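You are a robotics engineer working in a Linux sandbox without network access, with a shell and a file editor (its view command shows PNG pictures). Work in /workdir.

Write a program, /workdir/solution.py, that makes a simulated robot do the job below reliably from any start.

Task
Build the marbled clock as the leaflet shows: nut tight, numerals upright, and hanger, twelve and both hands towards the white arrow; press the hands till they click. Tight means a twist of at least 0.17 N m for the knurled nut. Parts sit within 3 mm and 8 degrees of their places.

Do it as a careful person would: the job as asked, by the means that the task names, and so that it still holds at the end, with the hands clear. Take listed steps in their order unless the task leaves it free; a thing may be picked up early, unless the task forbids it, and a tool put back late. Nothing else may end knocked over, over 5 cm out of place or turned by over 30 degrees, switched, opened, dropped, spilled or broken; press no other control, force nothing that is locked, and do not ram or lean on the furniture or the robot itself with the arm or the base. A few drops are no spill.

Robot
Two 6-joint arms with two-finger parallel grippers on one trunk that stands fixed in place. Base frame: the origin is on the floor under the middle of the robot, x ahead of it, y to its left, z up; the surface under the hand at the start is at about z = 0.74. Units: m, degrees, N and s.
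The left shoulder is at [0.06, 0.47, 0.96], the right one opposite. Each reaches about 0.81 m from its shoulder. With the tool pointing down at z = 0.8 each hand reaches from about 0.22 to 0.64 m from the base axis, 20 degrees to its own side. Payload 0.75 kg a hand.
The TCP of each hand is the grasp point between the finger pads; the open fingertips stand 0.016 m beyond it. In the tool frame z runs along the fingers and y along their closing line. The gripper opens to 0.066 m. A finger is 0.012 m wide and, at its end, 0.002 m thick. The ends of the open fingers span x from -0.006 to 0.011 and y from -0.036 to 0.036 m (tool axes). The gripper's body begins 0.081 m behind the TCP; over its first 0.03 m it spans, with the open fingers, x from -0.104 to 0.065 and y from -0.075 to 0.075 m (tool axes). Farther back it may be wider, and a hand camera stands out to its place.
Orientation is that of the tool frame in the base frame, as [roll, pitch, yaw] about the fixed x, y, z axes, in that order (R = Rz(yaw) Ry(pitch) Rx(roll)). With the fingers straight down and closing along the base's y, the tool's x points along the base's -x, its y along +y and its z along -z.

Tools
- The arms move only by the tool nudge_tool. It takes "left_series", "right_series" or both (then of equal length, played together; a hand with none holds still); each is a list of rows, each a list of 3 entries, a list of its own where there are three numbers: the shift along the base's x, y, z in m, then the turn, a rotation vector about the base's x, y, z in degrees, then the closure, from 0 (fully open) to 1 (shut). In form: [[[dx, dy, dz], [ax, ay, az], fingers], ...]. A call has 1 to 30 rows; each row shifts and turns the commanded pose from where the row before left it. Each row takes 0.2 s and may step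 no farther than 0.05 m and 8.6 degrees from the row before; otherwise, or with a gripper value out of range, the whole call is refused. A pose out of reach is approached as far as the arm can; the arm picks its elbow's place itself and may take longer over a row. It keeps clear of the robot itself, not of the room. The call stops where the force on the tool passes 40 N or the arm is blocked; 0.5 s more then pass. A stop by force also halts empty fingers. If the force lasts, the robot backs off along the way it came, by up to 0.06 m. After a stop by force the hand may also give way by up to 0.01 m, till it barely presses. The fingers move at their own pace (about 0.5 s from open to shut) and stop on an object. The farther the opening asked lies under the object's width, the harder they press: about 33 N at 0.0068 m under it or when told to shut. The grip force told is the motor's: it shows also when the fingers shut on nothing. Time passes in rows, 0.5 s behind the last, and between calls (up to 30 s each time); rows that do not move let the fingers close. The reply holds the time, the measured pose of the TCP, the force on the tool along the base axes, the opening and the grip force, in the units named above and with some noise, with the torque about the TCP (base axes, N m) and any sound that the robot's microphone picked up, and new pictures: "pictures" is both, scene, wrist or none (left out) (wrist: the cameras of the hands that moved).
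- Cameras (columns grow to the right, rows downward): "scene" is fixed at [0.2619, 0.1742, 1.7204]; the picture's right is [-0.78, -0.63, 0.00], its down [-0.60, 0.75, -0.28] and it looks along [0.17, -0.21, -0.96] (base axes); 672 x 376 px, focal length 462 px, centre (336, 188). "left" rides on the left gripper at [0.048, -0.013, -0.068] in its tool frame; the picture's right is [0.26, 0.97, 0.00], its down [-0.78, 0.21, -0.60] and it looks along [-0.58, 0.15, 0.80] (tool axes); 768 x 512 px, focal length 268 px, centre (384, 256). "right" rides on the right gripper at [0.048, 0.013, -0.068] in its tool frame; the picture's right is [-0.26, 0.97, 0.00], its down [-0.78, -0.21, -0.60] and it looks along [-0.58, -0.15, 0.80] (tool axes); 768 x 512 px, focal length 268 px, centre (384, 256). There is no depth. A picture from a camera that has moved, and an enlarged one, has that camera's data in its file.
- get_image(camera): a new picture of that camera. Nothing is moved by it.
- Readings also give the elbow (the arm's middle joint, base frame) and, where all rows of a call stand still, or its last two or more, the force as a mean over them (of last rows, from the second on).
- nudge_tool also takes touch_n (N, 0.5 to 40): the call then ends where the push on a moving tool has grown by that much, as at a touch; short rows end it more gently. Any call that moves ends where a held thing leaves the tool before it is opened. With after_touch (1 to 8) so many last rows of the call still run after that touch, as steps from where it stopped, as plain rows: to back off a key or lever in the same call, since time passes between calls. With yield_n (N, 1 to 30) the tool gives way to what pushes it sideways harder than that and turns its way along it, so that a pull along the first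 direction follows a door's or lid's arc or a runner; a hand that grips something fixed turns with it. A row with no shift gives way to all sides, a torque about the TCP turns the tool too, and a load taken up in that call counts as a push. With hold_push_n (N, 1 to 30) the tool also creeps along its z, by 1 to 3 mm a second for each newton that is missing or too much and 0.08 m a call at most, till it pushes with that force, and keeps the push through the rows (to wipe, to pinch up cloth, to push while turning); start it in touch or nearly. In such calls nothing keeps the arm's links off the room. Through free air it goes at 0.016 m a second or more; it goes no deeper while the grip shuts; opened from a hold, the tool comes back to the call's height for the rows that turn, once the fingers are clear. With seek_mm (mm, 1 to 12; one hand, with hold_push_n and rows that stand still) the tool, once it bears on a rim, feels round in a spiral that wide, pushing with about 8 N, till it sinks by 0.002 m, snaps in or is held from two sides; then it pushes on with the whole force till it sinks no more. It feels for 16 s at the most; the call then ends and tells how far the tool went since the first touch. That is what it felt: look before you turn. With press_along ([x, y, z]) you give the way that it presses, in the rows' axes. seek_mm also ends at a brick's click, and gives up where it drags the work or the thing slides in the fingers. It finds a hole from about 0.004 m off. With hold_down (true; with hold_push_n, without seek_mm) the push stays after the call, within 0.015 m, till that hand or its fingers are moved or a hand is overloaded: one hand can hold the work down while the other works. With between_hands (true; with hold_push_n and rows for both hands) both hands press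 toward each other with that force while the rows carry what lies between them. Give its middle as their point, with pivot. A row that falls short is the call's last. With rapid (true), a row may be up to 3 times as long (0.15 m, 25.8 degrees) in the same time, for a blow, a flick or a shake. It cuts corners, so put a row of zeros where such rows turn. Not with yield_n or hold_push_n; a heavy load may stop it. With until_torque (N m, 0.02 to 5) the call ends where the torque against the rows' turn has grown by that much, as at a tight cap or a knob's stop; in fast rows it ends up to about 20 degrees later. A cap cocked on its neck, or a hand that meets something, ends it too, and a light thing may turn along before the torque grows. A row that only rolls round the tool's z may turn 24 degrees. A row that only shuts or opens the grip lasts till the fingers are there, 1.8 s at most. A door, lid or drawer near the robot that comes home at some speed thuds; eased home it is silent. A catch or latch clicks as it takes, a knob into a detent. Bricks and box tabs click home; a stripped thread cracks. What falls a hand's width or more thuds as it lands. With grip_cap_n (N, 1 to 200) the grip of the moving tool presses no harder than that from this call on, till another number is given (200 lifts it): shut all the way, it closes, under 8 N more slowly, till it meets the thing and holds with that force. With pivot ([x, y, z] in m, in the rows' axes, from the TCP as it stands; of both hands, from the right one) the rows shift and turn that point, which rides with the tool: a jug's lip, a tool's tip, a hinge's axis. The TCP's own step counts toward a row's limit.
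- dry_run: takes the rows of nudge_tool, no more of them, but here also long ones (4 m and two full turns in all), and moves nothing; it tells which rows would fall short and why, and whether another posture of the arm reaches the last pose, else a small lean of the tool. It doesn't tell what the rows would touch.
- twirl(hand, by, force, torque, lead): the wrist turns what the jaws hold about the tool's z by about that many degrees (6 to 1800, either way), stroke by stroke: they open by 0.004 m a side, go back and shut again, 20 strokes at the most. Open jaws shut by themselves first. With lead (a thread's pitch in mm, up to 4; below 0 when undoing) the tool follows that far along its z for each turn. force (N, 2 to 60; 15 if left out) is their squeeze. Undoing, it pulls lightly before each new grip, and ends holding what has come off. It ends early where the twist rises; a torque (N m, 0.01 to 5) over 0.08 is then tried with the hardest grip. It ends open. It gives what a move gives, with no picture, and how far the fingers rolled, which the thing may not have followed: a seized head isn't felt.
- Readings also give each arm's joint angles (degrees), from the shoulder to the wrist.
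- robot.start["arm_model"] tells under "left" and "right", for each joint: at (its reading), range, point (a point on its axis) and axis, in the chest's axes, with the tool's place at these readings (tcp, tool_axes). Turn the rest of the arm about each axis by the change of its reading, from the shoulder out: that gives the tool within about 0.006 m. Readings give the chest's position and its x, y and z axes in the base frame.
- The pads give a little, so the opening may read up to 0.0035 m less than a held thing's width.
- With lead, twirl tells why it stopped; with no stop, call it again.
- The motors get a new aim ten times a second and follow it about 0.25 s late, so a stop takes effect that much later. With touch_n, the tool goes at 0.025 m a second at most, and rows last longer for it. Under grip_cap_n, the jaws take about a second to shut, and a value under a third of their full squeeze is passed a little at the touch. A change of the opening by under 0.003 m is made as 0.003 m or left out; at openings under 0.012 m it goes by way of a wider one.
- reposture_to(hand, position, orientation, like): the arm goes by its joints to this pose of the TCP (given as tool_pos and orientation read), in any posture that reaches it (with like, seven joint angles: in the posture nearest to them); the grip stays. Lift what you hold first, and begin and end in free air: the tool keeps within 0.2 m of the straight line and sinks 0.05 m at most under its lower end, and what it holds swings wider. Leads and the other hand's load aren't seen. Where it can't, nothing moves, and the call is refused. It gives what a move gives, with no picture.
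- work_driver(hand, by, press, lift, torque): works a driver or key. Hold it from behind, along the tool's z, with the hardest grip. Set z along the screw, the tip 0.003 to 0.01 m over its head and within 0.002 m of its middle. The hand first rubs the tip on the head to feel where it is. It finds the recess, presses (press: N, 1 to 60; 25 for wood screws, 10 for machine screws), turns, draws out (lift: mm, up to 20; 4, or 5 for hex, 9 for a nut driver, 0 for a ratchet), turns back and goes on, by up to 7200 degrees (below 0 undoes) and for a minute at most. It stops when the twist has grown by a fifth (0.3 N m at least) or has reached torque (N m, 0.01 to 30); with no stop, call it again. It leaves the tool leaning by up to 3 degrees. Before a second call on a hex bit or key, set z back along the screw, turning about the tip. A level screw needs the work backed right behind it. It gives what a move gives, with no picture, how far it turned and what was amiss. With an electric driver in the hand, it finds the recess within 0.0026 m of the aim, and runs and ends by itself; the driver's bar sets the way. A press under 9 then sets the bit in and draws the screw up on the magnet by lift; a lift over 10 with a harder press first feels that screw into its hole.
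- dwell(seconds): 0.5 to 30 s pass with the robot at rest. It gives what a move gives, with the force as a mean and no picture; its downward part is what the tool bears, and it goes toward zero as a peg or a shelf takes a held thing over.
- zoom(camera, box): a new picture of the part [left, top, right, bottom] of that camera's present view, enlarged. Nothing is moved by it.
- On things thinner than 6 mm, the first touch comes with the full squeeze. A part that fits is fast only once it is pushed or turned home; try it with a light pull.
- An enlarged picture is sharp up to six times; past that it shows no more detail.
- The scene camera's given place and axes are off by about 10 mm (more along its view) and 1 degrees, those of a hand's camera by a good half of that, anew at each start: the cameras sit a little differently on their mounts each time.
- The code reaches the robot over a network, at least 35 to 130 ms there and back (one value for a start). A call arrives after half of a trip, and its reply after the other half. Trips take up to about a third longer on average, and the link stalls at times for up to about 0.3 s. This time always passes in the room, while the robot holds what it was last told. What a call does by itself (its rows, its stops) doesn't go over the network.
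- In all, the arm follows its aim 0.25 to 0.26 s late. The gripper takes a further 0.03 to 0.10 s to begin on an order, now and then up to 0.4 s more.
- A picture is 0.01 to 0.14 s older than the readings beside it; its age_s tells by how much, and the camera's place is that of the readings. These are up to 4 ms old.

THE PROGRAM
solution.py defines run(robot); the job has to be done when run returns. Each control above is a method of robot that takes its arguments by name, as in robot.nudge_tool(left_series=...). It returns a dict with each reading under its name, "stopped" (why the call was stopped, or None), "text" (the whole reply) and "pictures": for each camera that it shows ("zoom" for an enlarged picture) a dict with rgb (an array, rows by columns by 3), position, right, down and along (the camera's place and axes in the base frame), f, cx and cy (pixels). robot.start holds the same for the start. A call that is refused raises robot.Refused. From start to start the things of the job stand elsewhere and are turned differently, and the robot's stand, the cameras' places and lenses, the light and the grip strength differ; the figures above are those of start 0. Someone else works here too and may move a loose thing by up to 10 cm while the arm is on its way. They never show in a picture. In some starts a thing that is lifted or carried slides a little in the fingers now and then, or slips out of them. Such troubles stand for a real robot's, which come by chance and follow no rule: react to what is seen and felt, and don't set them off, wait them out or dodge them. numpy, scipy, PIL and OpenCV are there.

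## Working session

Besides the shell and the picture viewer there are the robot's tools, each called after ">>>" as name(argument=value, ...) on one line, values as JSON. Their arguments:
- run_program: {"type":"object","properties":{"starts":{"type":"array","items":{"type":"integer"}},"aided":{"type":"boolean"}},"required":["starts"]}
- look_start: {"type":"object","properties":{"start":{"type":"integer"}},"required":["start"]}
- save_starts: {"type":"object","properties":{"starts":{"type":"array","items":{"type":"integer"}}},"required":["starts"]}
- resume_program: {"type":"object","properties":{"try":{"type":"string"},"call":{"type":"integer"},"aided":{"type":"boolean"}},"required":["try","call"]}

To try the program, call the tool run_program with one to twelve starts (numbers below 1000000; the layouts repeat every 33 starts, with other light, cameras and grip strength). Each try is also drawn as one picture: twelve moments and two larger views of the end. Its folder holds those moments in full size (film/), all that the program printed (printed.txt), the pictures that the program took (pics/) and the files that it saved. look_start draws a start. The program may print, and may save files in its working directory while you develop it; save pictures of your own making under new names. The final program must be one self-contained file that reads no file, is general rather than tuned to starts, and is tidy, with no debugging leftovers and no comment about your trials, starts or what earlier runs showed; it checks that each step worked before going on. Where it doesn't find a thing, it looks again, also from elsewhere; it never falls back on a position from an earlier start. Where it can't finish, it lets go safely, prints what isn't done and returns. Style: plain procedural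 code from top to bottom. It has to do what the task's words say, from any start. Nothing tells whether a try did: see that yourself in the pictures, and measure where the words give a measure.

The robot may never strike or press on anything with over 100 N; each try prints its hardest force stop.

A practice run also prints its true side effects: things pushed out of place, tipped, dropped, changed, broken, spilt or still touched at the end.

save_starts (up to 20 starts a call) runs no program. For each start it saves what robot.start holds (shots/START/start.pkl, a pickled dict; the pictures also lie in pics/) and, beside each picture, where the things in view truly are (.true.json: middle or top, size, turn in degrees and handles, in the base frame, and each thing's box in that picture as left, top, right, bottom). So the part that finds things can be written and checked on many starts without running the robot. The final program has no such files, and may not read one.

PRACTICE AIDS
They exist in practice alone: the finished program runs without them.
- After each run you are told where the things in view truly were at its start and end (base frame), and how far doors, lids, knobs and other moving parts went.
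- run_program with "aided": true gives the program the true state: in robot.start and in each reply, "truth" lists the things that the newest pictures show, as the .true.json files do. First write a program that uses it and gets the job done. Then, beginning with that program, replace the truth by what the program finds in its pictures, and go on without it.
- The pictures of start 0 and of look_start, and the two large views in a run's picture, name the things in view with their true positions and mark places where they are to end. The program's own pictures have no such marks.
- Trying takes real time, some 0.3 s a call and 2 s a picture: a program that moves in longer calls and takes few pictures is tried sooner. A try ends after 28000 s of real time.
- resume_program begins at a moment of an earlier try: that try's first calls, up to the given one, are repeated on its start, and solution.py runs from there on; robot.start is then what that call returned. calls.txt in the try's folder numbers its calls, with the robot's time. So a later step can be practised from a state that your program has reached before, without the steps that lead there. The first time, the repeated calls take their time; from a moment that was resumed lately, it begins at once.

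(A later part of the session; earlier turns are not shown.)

View /workdir/pics/a.png

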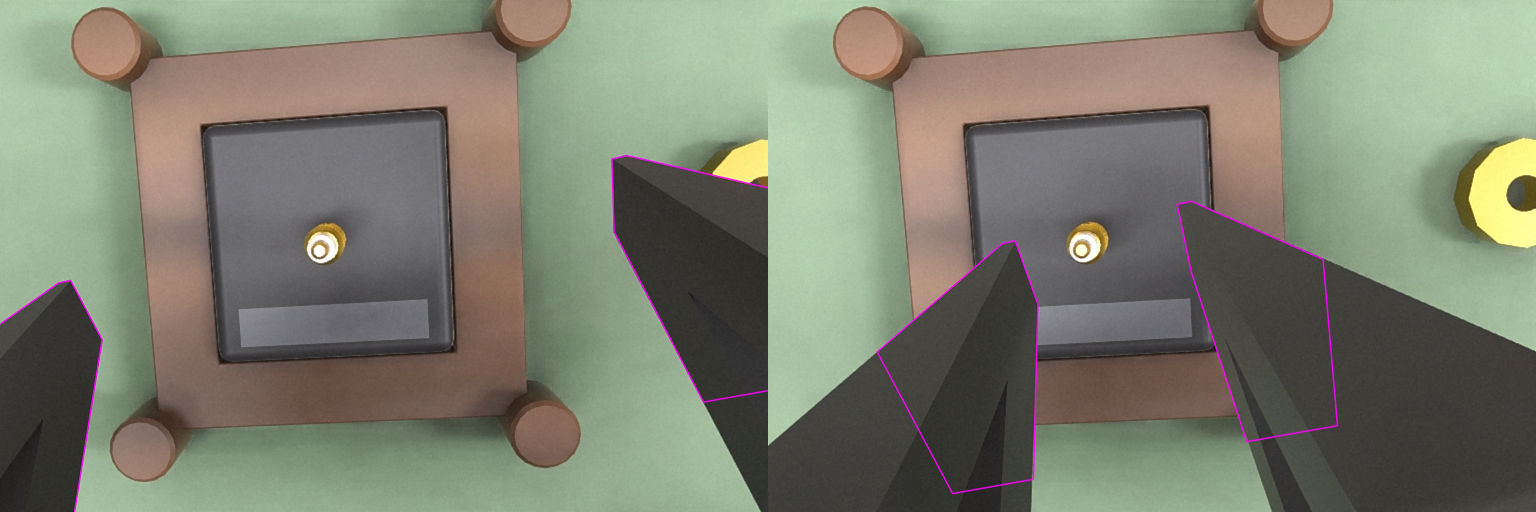

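```bash
cd /workdir && ls . dev runs && cat dev/base0.py dev/kin.py dev/off.py
```

```text
.:
dev
pics
runs
shots
solution.py
start0
tab.py
tab2.py

dev:
ba.py
ba2.py
ba3.py
base0.py
fing.py
kin.py
mont.py
off.py
ps.pkl

runs:
002_start1
004_start1
005_start0
006_start2
006_start20
007_start0
007_start33
007_start66
008_start0
008_start66
009_start0
import numpy as np, pickle
from PIL import Image
from scipy.spatial.transform import Rotation as Rot
np.set_printoptions(precision=4,suppress=True,linewidth=200)
S={}
LOG=[]
def pose(h,r=None):
    r=r or S['r']
    return np.array(r[h+'_tool_pos']),Rot.from_euler('xyz',r[h+'_orientation'],degrees=True).as_matrix()
def rv(R): return Rot.from_matrix(R).as_rotvec(degrees=True)
def Rv(v): return Rot.from_rotvec(v,degrees=True).as_matrix()
DOWN=np.diag([-1.,1,-1])
def down(yaw=0,pitch=0,roll=0): return Rv([0,0,yaw])@Rv([0,pitch,0])@Rv([roll,0,0])@DOWN
def nud(h,dp,dr,g=None,n=None,hold=0,**k):
    if g is not None: S[h+'g']=g
    g=S.get(h+'g',0)
    dp=np.array(dp,float);dr=np.array(dr,float)
    n=n or int(max(1,np.ceil(np.linalg.norm(dp)/0.03),np.ceil(np.linalg.norm(dr)/8)))
    rows=[[list(dp/n),list(dr/n),g]]*n+[[[0,0,0],[0,0,0],g]]*hold
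    S['r']=S['robot'].nudge_tool(**{h+'_series':rows},**k)
    LOG.append((h,dp,dr,g,{a:b for a,b in S['r'].items() if a!='pictures'}))
    return S['r']
def goto(h,p,R,it=1,g=None):
    for i in range(it):
        p0,R0=pose(h)
        r=nud(h,np.array(p)-p0,rv(R@R0.T),g)
        p1,R1=pose(h)
        if S.get('v'): print(h,'err',(p1-p)*1000,rv(R1@R.T),r['stopped'],r['time'],r[h+'_wrist_force'])
def pic(cam,name,box=None):
    r=S['robot'].get_image(camera=cam) if box is None else S['robot'].zoom(camera=cam,box=box)
    p=list(r['pictures'].values())[0]
    p['state']={a:b for a,b in S['r'].items() if a!='pictures'}
    p['truth']=r.get('truth')
    pickle.dump(p,open(name+'.pkl','wb'))
    Image.fromarray(p['rgb']).save(name+'.png')
    return p
def init(robot):
    S['robot']=robot;S['r']=robot.start
def proj(p,X):
    d=np.asarray(X)-p['position']; z=d@p['along']
    return np.stack([p['cx']+p['f']*(d@p['right'])/z,p['cy']+p['f']*(d@p['down'])/z],-1)
def zoom_at(cam,name,X,w):
    p=pic(cam,name+'_full')
    u,v=proj(p,X); 
    H,W=p['rgb'].shape[:2]
    h=w*H/W
    u=np.clip(u,w/2,W-w/2);v=np.clip(v,h/2,H-h/2)
    return pic(cam,name,[int(u-w/2),int(v-h/2),int(u+w/2),int(v+h/2)])
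def truth(name):
    for t in S['T']:
        if name in t['name']: return t
SIDE={'right':1.0,'left':-1.0}
SHOULDER={'right':np.array([0.06,-0.47,0.96]),'left':np.array([0.06,0.47,0.96])}
UPPER,FORE,HAND,KNEE=0.30585,0.3,0.1997,11.227
def Rx(a): a=np.radians(a);c,s=np.cos(a),np.sin(a);return np.array([[1,0,0],[0,c,-s],[0,s,c]])
def Ry(a): a=np.radians(a);c,s=np.cos(a),np.sin(a);return np.array([[c,0,s],[0,1,0],[-s,0,c]])
def Rz(a): a=np.radians(a);c,s=np.cos(a),np.sin(a);return np.array([[c,-s,0],[s,c,0],[0,0,1]])
def fk(h,q):
    s=SIDE[h]
    A=Rz(s*q[0]);F=A@Ry(q[1]+q[2]-90)
    R=F@Rx(s*q[3])@Ry(q[4])@Rx(s*q[5])@Ry(90)
    return SHOULDER[h]+UPPER*(A@Ry(q[1]+KNEE))[:,2]+FORE*F[:,0]+HAND*R[:,2],R
def ik(h,p,R):
    s=SIDE[h]
    w=p-HAND*R[:,2]-SHOULDER[h]
    r=np.hypot(w[0],w[1]);d=np.hypot(r,w[2])
    if d>UPPER+FORE-1e-4: return None
    az=np.degrees(np.arctan2(w[1],w[0]))
    bend=np.degrees(np.arccos((d*d-UPPER**2-FORE**2)/(2*UPPER*FORE)))
    a=np.degrees(np.arctan2(r,w[2])-np.arccos((d*d+UPPER**2-FORE**2)/(2*UPPER*d)))
    q1=a-KNEE;q2=bend+KNEE
    M=(Rz(az)@Ry(q1+q2-90)).T@R@Ry(-90)
    q4=np.degrees(np.arccos(np.clip(M[0,0],-1,1)))
    q3=np.degrees(np.arctan2(M[1,0],-M[2,0]));q5=np.degrees(np.arctan2(M[0,1],M[0,2]))
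    return np.array([s*az,q1,q2,s*q3,q4,s*q5])
def grip_R(yaw,lean):
    """yaw: heading of the camera side (tool +x); lean: fingers point that far towards the camera side"""
    return Rz(yaw)@Ry(-lean)@np.diag([1.,-1,-1])
TIP=np.array([0.003,0,0.016])
def qread(h,r=None):
    r=r or S['r']; return np.array(r[h+'_joint angles'])[[0,1,3,4,5,6]]
def cmd(h):
    if h+'c' not in S: S[h+'c']=qread(h)
    return S[h+'c']
def play(h,qs,g=None,**k):
    if g is not None: S[h+'g']=g
    g=S.get(h+'g',0)
    p0,R0=fk(h,cmd(h)); rows=[]
    for q in qs:
        p,R=fk(h,q); rows.append([list(p-p0),list(rv(R@R0.T)),g]); p0,R0=p,R
    for i in range(0,len(rows),30):
        S['r']=S['robot'].nudge_tool(**{h+'_series':rows[i:i+30]},**k)
        if S['r']['stopped']: print('STOP',S['r']['stopped'])
    S[h+'c']=np.array(qs[-1])
    LOG.append((h,np.array(qs),{a:b for a,b in S['r'].items() if a!='pictures'}))
def jmove(h,q,g=None):
    q0=cmd(h);n=1
    while True:
        qs=[q0+(q-q0)*(i/n) for i in range(n+1)];P=[fk(h,x) for x in qs]
        if all(np.linalg.norm(b[0]-a[0])<0.04 and np.linalg.norm(rv(b[1]@a[1].T))<8.4 for a,b in zip(P,P[1:])): break
        n+=1
    play(h,qs[1:],g)
def tipq(h,tip,yaw,lean):
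    R=grip_R(yaw,lean); return ik(h,np.array(tip)-R@TIP,R)
def rep(h,q):
    p,R=fk(h,q)
    S['r']=S['robot'].reposture_to(hand=h,position=list(p),orientation=list(Rot.from_matrix(R).as_euler('xyz',degrees=True)),like=list(np.insert(q,2,0)))
    S[h+'c']=q.copy()
    LOG.append((h,np.array([q]),{a:b for a,b in S['r'].items() if a!='pictures'}))
import numpy as np, pickle, cv2, glob, json
from scipy.spatial.transform import Rotation as Rot
from scipy.optimize import least_squares
from scipy import ndimage as ndi
np.set_printoptions(precision=4,suppress=True,linewidth=200)
exec(open('/workdir/dev/base0.py').read()); exec(open('/workdir/dev/kin.py').read())
def load(f): return pickle.load(open(f,'rb'))
def campose(p):
    R=np.array([p['right'],p['down'],p['along']]).T
    return np.array(p['position']),Rot.from_matrix(R).as_matrix()
def prj(p,c,R,X):
    d=(X-c)@R
    return d[:,:2]/d[:,2:]*p['f']+[p['cx'],p['cy']]
def rectify(p,c,R,z,x0,x1,y0,y1,res):
    xs=np.arange(x1,x0,-res);ys=np.arange(y1,y0,-res)
    X=np.stack(np.broadcast_arrays(xs[:,None],ys[None,:],z),-1)
    uv=prj(p,c,R,X.reshape(-1,3)).reshape(len(xs),len(ys),2).astype(np.float32)-0.5
    return cv2.remap(p['rgb'],uv[...,0],uv[...,1],cv2.INTER_CUBIC)
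def save(f,im): cv2.imwrite(f,im[...,::-1])
def axes(h,q):
    s=SIDE[h];A=Rz(s*q[0]);F=A@Ry(q[1]+q[2]-90);B=F@Rx(s*q[3]);C=B@Ry(q[4])
    e=SHOULDER[h]+UPPER*(A@Ry(q[1]+KNEE))[:,2];w=e+FORE*F[:,0]
    return np.array([[0,0,s],A[:,1],A[:,1],s*F[:,0],B[:,1],s*C[:,0]]),np.array([SHOULDER[h],SHOULDER[h],e,w,w,w])
def plot(series,W=600,H=260,title=''):
    im=np.full((H,W,3),255,np.uint8)
    xs=np.concatenate([np.asarray(s[0],float) for s in series]);ys=np.concatenate([np.asarray(s[1],float) for s in series])
    x0,x1,y0,y1=xs.min(),xs.max()+1e-9,ys.min(),ys.max()+1e-9
    cols=[(200,0,0),(0,0,220),(0,150,0),(200,120,0),(150,0,150),(0,150,150)]
    f=lambda x,y:np.c_[45+(np.asarray(x)-x0)/(x1-x0)*(W-55),H-20-(np.asarray(y)-y0)/(y1-y0)*(H-40)].astype(np.int32)
    if y0<0<y1: cv2.polylines(im,[f([x0,x1],[0,0])],False,(190,190,190))
    for k,(x,y) in enumerate(series):
        P=f(x,y);cv2.polylines(im,[P],False,cols[k%6],1,cv2.LINE_AA)
        for p in P: cv2.circle(im,tuple(int(v) for v in p),2,cols[k%6],-1)
    for t,p in((f'{y1:.2f}',(0,20)),(f'{y0:.2f}',(0,H-20)),(f'{x0:.2f}',(40,H-4)),(f'{x1:.2f}',(W-50,H-4)),(title,(W//3,14))): cv2.putText(im,t,p,0,0.42,(0,0,0),1,cv2.LINE_AA)
    return im
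```

View /workdir/start0/pics/000_scene.png

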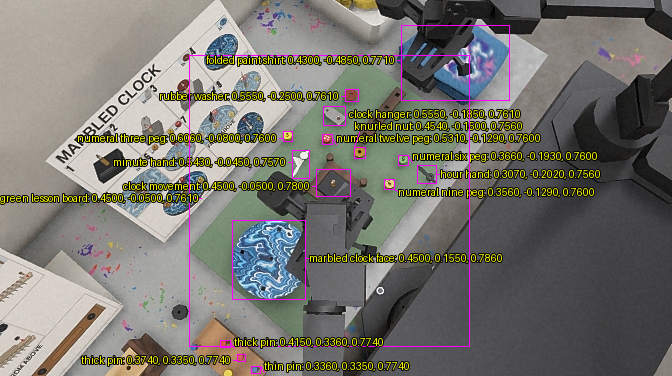

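```bash
cd /workdir && cat dev/ba.py; echo ------; cat dev/ba3.py; echo ------; cat dev/fing.py; cat dev/mont.py; ls runs/007_start0 runs/006_start20 runs/008_start0
```

```text
exec(open('/workdir/dev/off.py').read())
O=np.array([0.45,-0.05,0.0])
def seg(a,b,n,m=0.08):
    t=np.linspace(m,1-m,n)[:,None];a=np.array(a,float);b=np.array(b,float)
    return a+(b-a)*t,np.tile((b-a)/np.linalg.norm(b-a),(n,1))
def circ(c,r,n):
    a=np.arange(n)*2*np.pi/n
    return np.array(c)+r*np.c_[np.cos(a),np.sin(a),0*a],np.c_[-np.sin(a),np.cos(a),0*a]
def rect(x0,x1,y0,y1,z,n,m=0.08,yaw=0,c=(0,0,0)):
    P=[(x0,y0,z),(x1,y0,z),(x1,y1,z),(x0,y1,z)]
    L=[seg(P[i],P[(i+1)%4],n,m) for i in range(4)]
    return np.vstack([l[0] for l in L])@Rz(yaw).T+c,np.vstack([l[1] for l in L])@Rz(yaw).T
G0=dict(ch=45.,cz=766.,pp=45.,pr=8.,pz=773.,rx0=1.,rx1=30.,ry0=-280.,ry1=-120.,rz=760.,hx=15.,hy=-140.,hs=40.,hh=4.5,fz=790.,fr=80.,sq=62.,sh=4.5,fh=4.5,lx0=-24.,lx1=-14.,ly=22.,lz=768.,ph=28.5)
def model(g,coarse=False):
    g={k:v/1000 for k,v in g.items()};M=[]
    M.append(('board',)+rect(-.16,.16,-.3,.3,.752,40,0.02))
    M.append(('cradle',)+rect(-g['ch'],g['ch'],-g['ch'],g['ch'],g['cz'],12,0.2))
    M.append(('rack',)+rect(g['rx0'],g['rx1'],g['ry0'],g['ry1'],g['rz'],12))
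    M.append(('face',)+circ((0,.205,g['fz']),g['fr'],90))
    if not coarse:
        for sx in(1,-1):
            for sy in (1,-1): M.append(('post',)+circ((sx*g['pp'],sy*g['pp'],g['pz']),g['pr'],16))
        h=g['hh']
        for i in range(4):
            M.append(('rh',)+rect(-h,h,-h,h,g['rz'],3,0.25,0,(g['hx'],g['hy']-i*g['hs'],0)))
        h=g['sh']
        for i in range(4):
            M.append(('fs',)+rect(g['sq']-h,g['sq']+h,-h,h,g['fz'],3,0.25,25+90*i,(0,.205,0)))
        M.append(('fh',)+circ((0,.205,g['fz']),g['fh'],12))
        M.append(('lab',)+rect(g['lx0'],g['lx1'],-g['ly'],g['ly'],g['lz'],6,0.15))
    return np.vstack([m[1] for m in M])+O,np.vstack([m[2] for m in M]),np.concatenate([[m[0]]*len(m[1]) for m in M])
def search(p,c,R,X,T,L,nm,coarse):
    im=p['im']
    uv=prj(p,c,R,X);t=prj(p,c,R,X+T*1e-4)-uv;t/=np.linalg.norm(t,axis=1)[:,None]
    n=np.c_[-t[:,1],t[:,0]]
    s=np.arange(-L-3,L+3.01,0.5)
    q=(uv[:,None]+s[None,:,None]*n[:,None]-0.5).astype(np.float32)
    pr=cv2.remap(im,q[...,0],q[...,1],cv2.INTER_LINEAR)
    H,W=im.shape[:2]
    ok=((X-c)@R[:,2]>0.02)&(uv[:,0]>4)&(uv[:,1]>4)&(uv[:,0]<W-4)&(uv[:,1]<H-4)
    dark=cv2.remap(p['fing'],q[...,0],q[...,1],cv2.INTER_LINEAR,borderValue=1)>0.1
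    if coarse:
        gr=np.clip((pr[...,1]-np.maximum(pr[...,0],pr[...,2]))/(pr.sum(-1)+20)*20,0,1)
        d=(gr[:,6:]-gr[:,:-6])*np.where(nm=='board',1,-1)[:,None]*-1*-1
        d=-d if False else d
        d=np.pad(d,((0,0),(3,3)))*p['sg']; thr=0.4
    else:
        d=np.linalg.norm(ndi.gaussian_filter1d(pr,1.0,axis=1,order=1),axis=-1)*2; thr=8
    d[dark]=0; d[:,:6]=0;d[:,-6:]=0
    k=d.argmax(1);i=np.arange(len(k));k=np.clip(k,1,len(s)-2)
    a,b,e=d[i,k-1],d[i,k],d[i,k+1]
    off=s[k]+0.5*np.clip(0.5*(a-e)/np.minimum(a-2*b+e,-1e-6),-1,1)
    ok&=(b>thr)&(a>0)&(e>0)
    if not coarse:
        # only edges whose side wall is hidden, or wide enough to be told apart
        out=np.cross(T,[0,0,1.]);hole=np.isin(nm,['rh','fs','fh']);out[hole]*=-1
        v=c-X; facing=(v*out).sum(1)/v[:,2]
        ok&=(facing<0)|(nm=='lab')|(facing*0.008*p['f']/v[:,2]>5)
    return uv+off[:,None]*n,n,ok
def prep(p):
    p['im']=p['rgb'].astype(np.float32)
    g=cv2.GaussianBlur(p['im'],(0,0),1.5)
    dk=((g.max(-1)<85)&(g.max(-1)-g.min(-1)<14)).astype(np.uint8)
    dk=cv2.morphologyEx(dk,cv2.MORPH_OPEN,np.ones((3,3)))
    l,_=ndi.label(dk); keep=np.unique(l[-1][l[-1]>0])
    p['fing']=cv2.dilate(np.isin(l,keep).astype(np.uint8),np.ones((9,9))).astype(np.float32)
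    p['sg']=-1
def app(c,R,x): return c+x[:3]/1000,Rv(x[3:])@R
def fitpose(p,c,R,g,sched):
    c0,R0=c,R;x=np.zeros(6)
    for L,coarse in sched:
        X,T,nm=model(g,coarse)
        e,n,ok=search(p,*app(c0,R0,x),X,T,L,nm,coarse)
        f=lambda x:np.r_[((prj(p,*app(c0,R0,x),X[ok])-e[ok])*n[ok]).sum(1),x[:3]/20,x[3:]/6]
        r=least_squares(f,x,loss='cauchy',f_scale=max(L/5,0.4));x=r.x
    return app(c0,R0,x)+(np.median(abs(r.fun)),ok.sum())
def overlay(p,c,R,g,k=2):
    im=cv2.resize(p['rgb'],None,fx=k,fy=k,interpolation=cv2.INTER_CUBIC)
    X,T,nm=model(g)
    for u,v in prj(p,c,R,X):
        if abs(u)<2000 and abs(v)<2000: cv2.circle(im,(int((u*k-.5)*16),int((v*k-.5)*16)),20,(255,0,255),-1,cv2.LINE_AA,4)
    return im
------
exec(open('/workdir/dev/ba.py').read())
g=dict(ch=45,cz=764.7,pp=46.5,pr=8,pz=773,rx0=6,rx1=34,ry0=-283.5,ry1=-123,rz=761.7,hx=20,hy=-140.2,hs=42,hh=4.7,fz=790,fr=80,sq=62,sh=4.2,fh=4.2,lx0=-24.3,lx1=-15,ly=22.1,lz=769,ph=28.5)
def axes(h,q):
    s=SIDE[h];A=Rz(s*q[0]);F=A@Ry(q[1]+q[2]-90);B=F@Rx(s*q[3]);C=B@Ry(q[4])
    e=SHOULDER[h]+UPPER*(A@Ry(q[1]+KNEE))[:,2];w=e+FORE*F[:,0]
    return np.array([[0,0,s],A[:,1],A[:,1],s*F[:,0],B[:,1],s*C[:,0]]),np.array([SHOULDER[h],SHOULDER[h],e,w,w,w])
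def basis(h,p):
    c,R=campose(p); t,Rt=pose(h,p['state']); q=ik(h,t,Rt)
    a,o=axes(h,q);B=[];sg=[]
    d=np.pi/180
    def rot(ax,pt): return np.r_[np.cross(ax,c-pt)*d*1000,ax]
    for i in range(3): B.append(np.r_[np.eye(3)[i],0,0,0]);sg.append(PB)
    for i in range(2): B.append(rot(np.eye(3)[i],SHOULDER[h]));sg.append(PR)
    for i in range(6): B.append(rot(a[i],o[i]));sg.append(2)
    for i in range(3): B.append(np.r_[Rt[:,i],0,0,0]);sg.append(5)
    for i in range(3): B.append(np.r_[0,0,0,Rt[:,i]]);sg.append(1)
    com=o[3]+0.08*Rt[:,2]-0.01*Rt[:,0]
    for i in (1,2,3,4): B.append(rot(a[i],o[i])*(np.cross(com-o[i],[0,0,-1])@a[i])/(0.5,0.5,0.3,0.08,0.08)[i]);sg.append(PG)
    return np.array(B).T,np.array(sg)
import sys
PB,PR,PG=[float(x) for x in sys.argv[1:4]]
X,T,nm=model(g)
for s in (0,33,66):
  for h,ids in(('right',range(16)),('left',range(17,26))):
    ps=[load(f'runs/007_start{s}/c{i:02d}.pkl') for i in ids]
    for p in ps: prep(p);p['B'],sg=basis(h,p)
    H=np.diag(1/sg**2);b=np.zeros(len(sg));x=b*0
    for rep in range(2):
      H=np.diag(1/sg**2);b=np.zeros(len(sg))
      for k,p in enumerate(ps):
        c0,R0=campose(p); x0=p['B']@x
        c,R,m,n=fitpose(p,*app(c0,R0,x0),g,([(30,1),(30,1),(15,1)] if k==0 and rep==0 else [])+[(10,1),(5,1),(3,0),(2.5,0)])
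        e,n,ok=search(p,c,R,X,T,2.5,nm,0)
        f=lambda c,R:((prj(p,c,R,X[ok])-e[ok])*n[ok]).sum(1)
        r=f(c,R);J=np.array([(f(*app(c,R,np.eye(6)[i]*.01))-r)/.01 for i in range(6)]).T/np.sqrt(1+(r/.4)**2)[:,None]
        C=np.linalg.inv(J.T@J/1.5**2+np.eye(6)*1e-4)+np.diag([.5]*3+[.15]*3)**2
        p['y']=np.r_[(c-c0)*1000,rv(R@R0.T)];p['m']=m;p['C']=C
        W=np.linalg.inv(C)
        H+=p['B'].T@W@p['B'];b+=p['B'].T@W@p['y']
        if rep==0: x=np.linalg.solve(H,b)
      x=np.linalg.solve(H,b)
    print(s,h,np.round(x,1))
    E=[]
    for p in ps:
        r=p['y']-p['B']@x; c,R=campose(p); t,Rt=pose(h,p['state'])
        E.append(np.r_[r[:3]+np.cross(np.radians(r[3:]),(t+Rt@TIP-c))*1000,r[3:]])
        if s==0 and len(sys.argv)>4:print('   ',round(p['m'],2),np.round(E[-1],2),np.round(np.sqrt(np.diag(p['C'])),1))
    print('   rms',np.round(np.sqrt((np.array(E)**2).mean(0)),2))
------
exec(open('/workdir/dev/off.py').read())
G=dict(xa=-2.,xb=7.5,yi=0.,t=2.,sa=0.15,sb=0.35,si=0.03,so=0.2,zt=16.)
def verts(g,w,s,L=22):
    return np.array([[x,s*(w/2+y),g['zt']-d] for d in(0,L) for x in(g['xa']-g['sa']*d,g['xb']+g['sb']*d) for y in(g['yi']+g['si']*d,g['yi']+g['t']+g['so']*d)])
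items=[]
def mount0(p,h):
    c,R=campose(p);t,Rt=pose(h,p['state']); return Rt.T@(c-t)*1000,Rt.T@R
M={};PRI={}
kin={(0,'right'):[8.9,-2.1,3.2],(0,'left'):[3.8,1.7,2.5],(33,'right'):[-3.5,.3,-.8],(33,'left'):[-5.2,-4.5,-.3],(66,'right'):[-1.6,3,2.9],(66,'left'):[5.6,.3,-3.8]}
for (s,h),d in kin.items():
    for i in ((0,1,2,5) if h=='right' else (17,18,19,24)):
        p=load(f'runs/007_start{s}/c{i:02d}.pkl');items.append((p,(s,h),p['state'][h+'_opening']*1000))
    c,R=mount0(p,h);M[s,h]=(np.array([47.6,12.9*SIDE[h],-68])+d,R)
for s in(0,66):
    for g in(0,0.4,0.7):
        p=load(f'runs/008_start{s}/own{g}.pkl');items.append((p,(s,'right'),p['state']['right_opening']*1000))
for k in (0,3):
  for s in(0,66):
    p=load(f'runs/008_start{s}/sidez{k}.pkl');c,R=campose(p);t,Rt=pose('right',p['state'])
    items.append((p,('side',k,s),p['state']['right_opening']*1000));M['side',k,s]=(Rt.T@(c-t)*1000,Rt.T@R)
mk=list(M);gk=[k for k in G if k!='zt']
def unpack(v):
    g={**G,**dict(zip(gk,v))};m={}
    for i,k in enumerate(mk):
        x=v[len(gk)+6*i:][:6];m[k]=(M[k][0]+x[:3],Rv(x[3:])@M[k][1])
    return g,m
def samples(p,g,c,R,w,L):
    out=[];im=p['rgb'].astype(np.float32).mean(-1)
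    hs=[prj(p,c,R,verts(g,w,s)).astype(np.float32) for s in(1,-1)]
    for s,uv,other in zip((1,-1),hs,hs[::-1]):
        H=cv2.convexHull(uv,returnPoints=False).ravel();oh=cv2.convexHull(other)
        for a,b in zip(H,np.roll(H,-1)):
            if a>=4 and b>=4: continue
            t=uv[b]-uv[a];l=np.linalg.norm(t);n=np.array([t[1],-t[0]])/l
            if n@(uv[a]-uv.mean(0))<0:n=-n
            if l<4: continue
            for f in np.linspace(.15,.85,6):
                u=uv[a]+f*t
                if cv2.pointPolygonTest(oh,tuple(map(float,u)),True)>-4: continue
                ss=np.arange(-L-2,L+2.1,.5);pr=ndi.map_coordinates(im,(u+ss[:,None]*n-.5).T[::-1],order=1)
                d=ndi.gaussian_filter1d(pr,1.2,order=1)*(np.minimum.accumulate(pr[::-1])[::-1]*0+1);d[:4]=0;d[-4:]=0
                d*=np.roll(pr,4)<75
                k=d.argmax()
                if d[k]<4: continue
                o=ss[k]+.25*(d[k-1]-d[k+1])/(d[k-1]-2*d[k]+d[k+1])
                out.append((s,a,b,f,*(u+o*n),*n))
    return np.array(out)
v=np.r_[[G[k] for k in gk],np.zeros(6*len(mk))]
# coarse start for the side views
for it,L in enumerate([10,8,5,3,2.5,2.5]):
    g,m=unpack(v)
    use=[i for i in items if i[1][0]!='side']
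    SS=[samples(p,g,*m[k],w,L*(2 if p['f']>300 else 1)) for p,k,w in use]
    def f(v):
        g,m=unpack(v);r=[]
        for (p,k,w),s in zip(use,SS):
            V=np.array([verts(g,w,1),verts(g,w,-1)]);i=(s[:,0]<0)*1
            X=V[i,s[:,1].astype(int)]*(1-s[:,3:4])+V[i,s[:,2].astype(int)]*s[:,3:4]
            r.append(((prj(p,*m[k],X)-s[:,4:6])*s[:,6:8]).sum(1)/(2 if p['f']>300 else 1))
        return np.concatenate(r+[(v[len(gk):].reshape(-1,6)/([1.5]*3+[.5]*3)).ravel(),(v[:len(gk)]-[G[k] for k in gk])/[5,5,3,.5,.3,.3,.2,.2]])
    r=least_squares(f,v,loss='soft_l1',f_scale=.3*L/2.5);v=r.x
    print(np.median(abs(r.fun)),{k:round(float(x),3) for k,x in zip(gk,v)})
print(v[len(gk):].reshape(-1,6)[:6])
g,m=unpack(v);ims=[]
for p,k,w in [items[24],items[26]]:
    im=p['rgb'].copy()
    for s in(1,-1): cv2.polylines(im,[cv2.convexHull(((prj(p,*m[k],verts(g,w,s))-.5)*16).astype(np.int32))],True,(255,0,255),1,cv2.LINE_AA,4)
    ims.append(im)
save('pics/a.png',np.hstack(ims))
import sys
from PIL import Image
out=sys.argv[1]; nc=int(sys.argv[2]); sc=float(sys.argv[3]); fs=sys.argv[4:]
ims=[Image.open(f).convert('RGB') for f in fs]
w=int(max(i.width for i in ims)*sc);h=int(max(i.height for i in ims)*sc)
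W=Image.new('RGB',(w*nc,h*((len(ims)+nc-1)//nc)))
for k,i in enumerate(ims): W.paste(i.resize((int(i.width*sc),int(i.height*sc)),Image.LANCZOS),((k%nc)*w,(k//nc)*h))
W.save(out)
runs/006_start20:
calls.txt
film
film.png
hanger0.pkl
hanger0.png
hanger0_full.pkl
hanger0_full.png
hanger1.pkl
hanger1.png
hanger1_full.pkl
hanger1_full.png
hour0.pkl
hour0.png
hour0_full.pkl
hour0_full.png
hour1.pkl
hour1.png
hour1_full.pkl
hour1_full.png
minute0.pkl
minute0.png
minute0_full.pkl
minute0_full.png
minute1.pkl
minute1.png
minute1_full.pkl
minute1_full.png
movement0.pkl
movement0.png
movement0_full.pkl
movement0_full.png
movement1.pkl
movement1.png
movement1_full.pkl
movement1_full.png
nine0.pkl
nine0.png
nine0_full.pkl
nine0_full.png
nine1.pkl
nine1.png
nine1_full.pkl
nine1_full.png
nut0.pkl
nut0.png
nut0_full.pkl
nut0_full.png
nut1.pkl
nut1.png
nut1_full.pkl
nut1_full.png
pics
printed.txt
six0.pkl
six0.png
six0_full.pkl
six0_full.png
six1.pkl
six1.png
six1_full.pkl
six1_full.png
solution.py
three0.pkl
three0.png
three0_full.pkl
three0_full.png
three1.pkl
three1.png
three1_full.pkl
three1_full.png
washer0.pkl
washer0.png
washer0_full.pkl
washer0_full.png
washer1.pkl
washer1.png
washer1_full.pkl
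washer1_full.png

runs/007_start0:
c00.pkl
c00.png
c01.pkl
c01.png
c02.pkl
c02.png
c03.pkl
c03.png
c04.pkl
c04.png
c05.pkl
c05.png
c06.pkl
c06.png
c07.pkl
c07.png
c08.pkl
c08.png
c09.pkl
c09.png
c10.pkl
c10.png
c11.pkl
c11.png
c12.pkl
c12.png
c13.pkl
c13.png
c14.pkl
c14.png
c15.pkl
c15.png
c16.pkl
c16.png
c17.pkl
c17.png
c18.pkl
c18.png
c19.pkl
c19.png
c20.pkl
c20.png
c21.pkl
c21.png
c22.pkl
c22.png
c23.pkl
c23.png
c24.pkl
c24.png
c25.pkl
c25.png
calls.txt
film
film.png
log.pkl
pics
printed.txt
solution.py

runs/008_start0:
calls.txt
film
film.png
log.pkl
own0.4.pkl
own0.4.png
own0.7.pkl
own0.7.png
own0.pkl
own0.png
own1.0.pkl
own1.0.png
pics
printed.txt
side0.pkl
side0.png
side1.pkl
side1.png
side2.pkl
side2.png
side3.pkl
side3.png
sidez0.pkl
sidez0.png
sidez0_full.pkl
sidez0_full.png
sidez1.pkl
sidez1.png
sidez1_full.pkl
sidez1_full.png
sidez2.pkl
sidez2.png
sidez2_full.pkl
sidez2_full.png
sidez3.pkl
sidez3.png
sidez3_full.pkl
sidez3_full.png
solution.py
```

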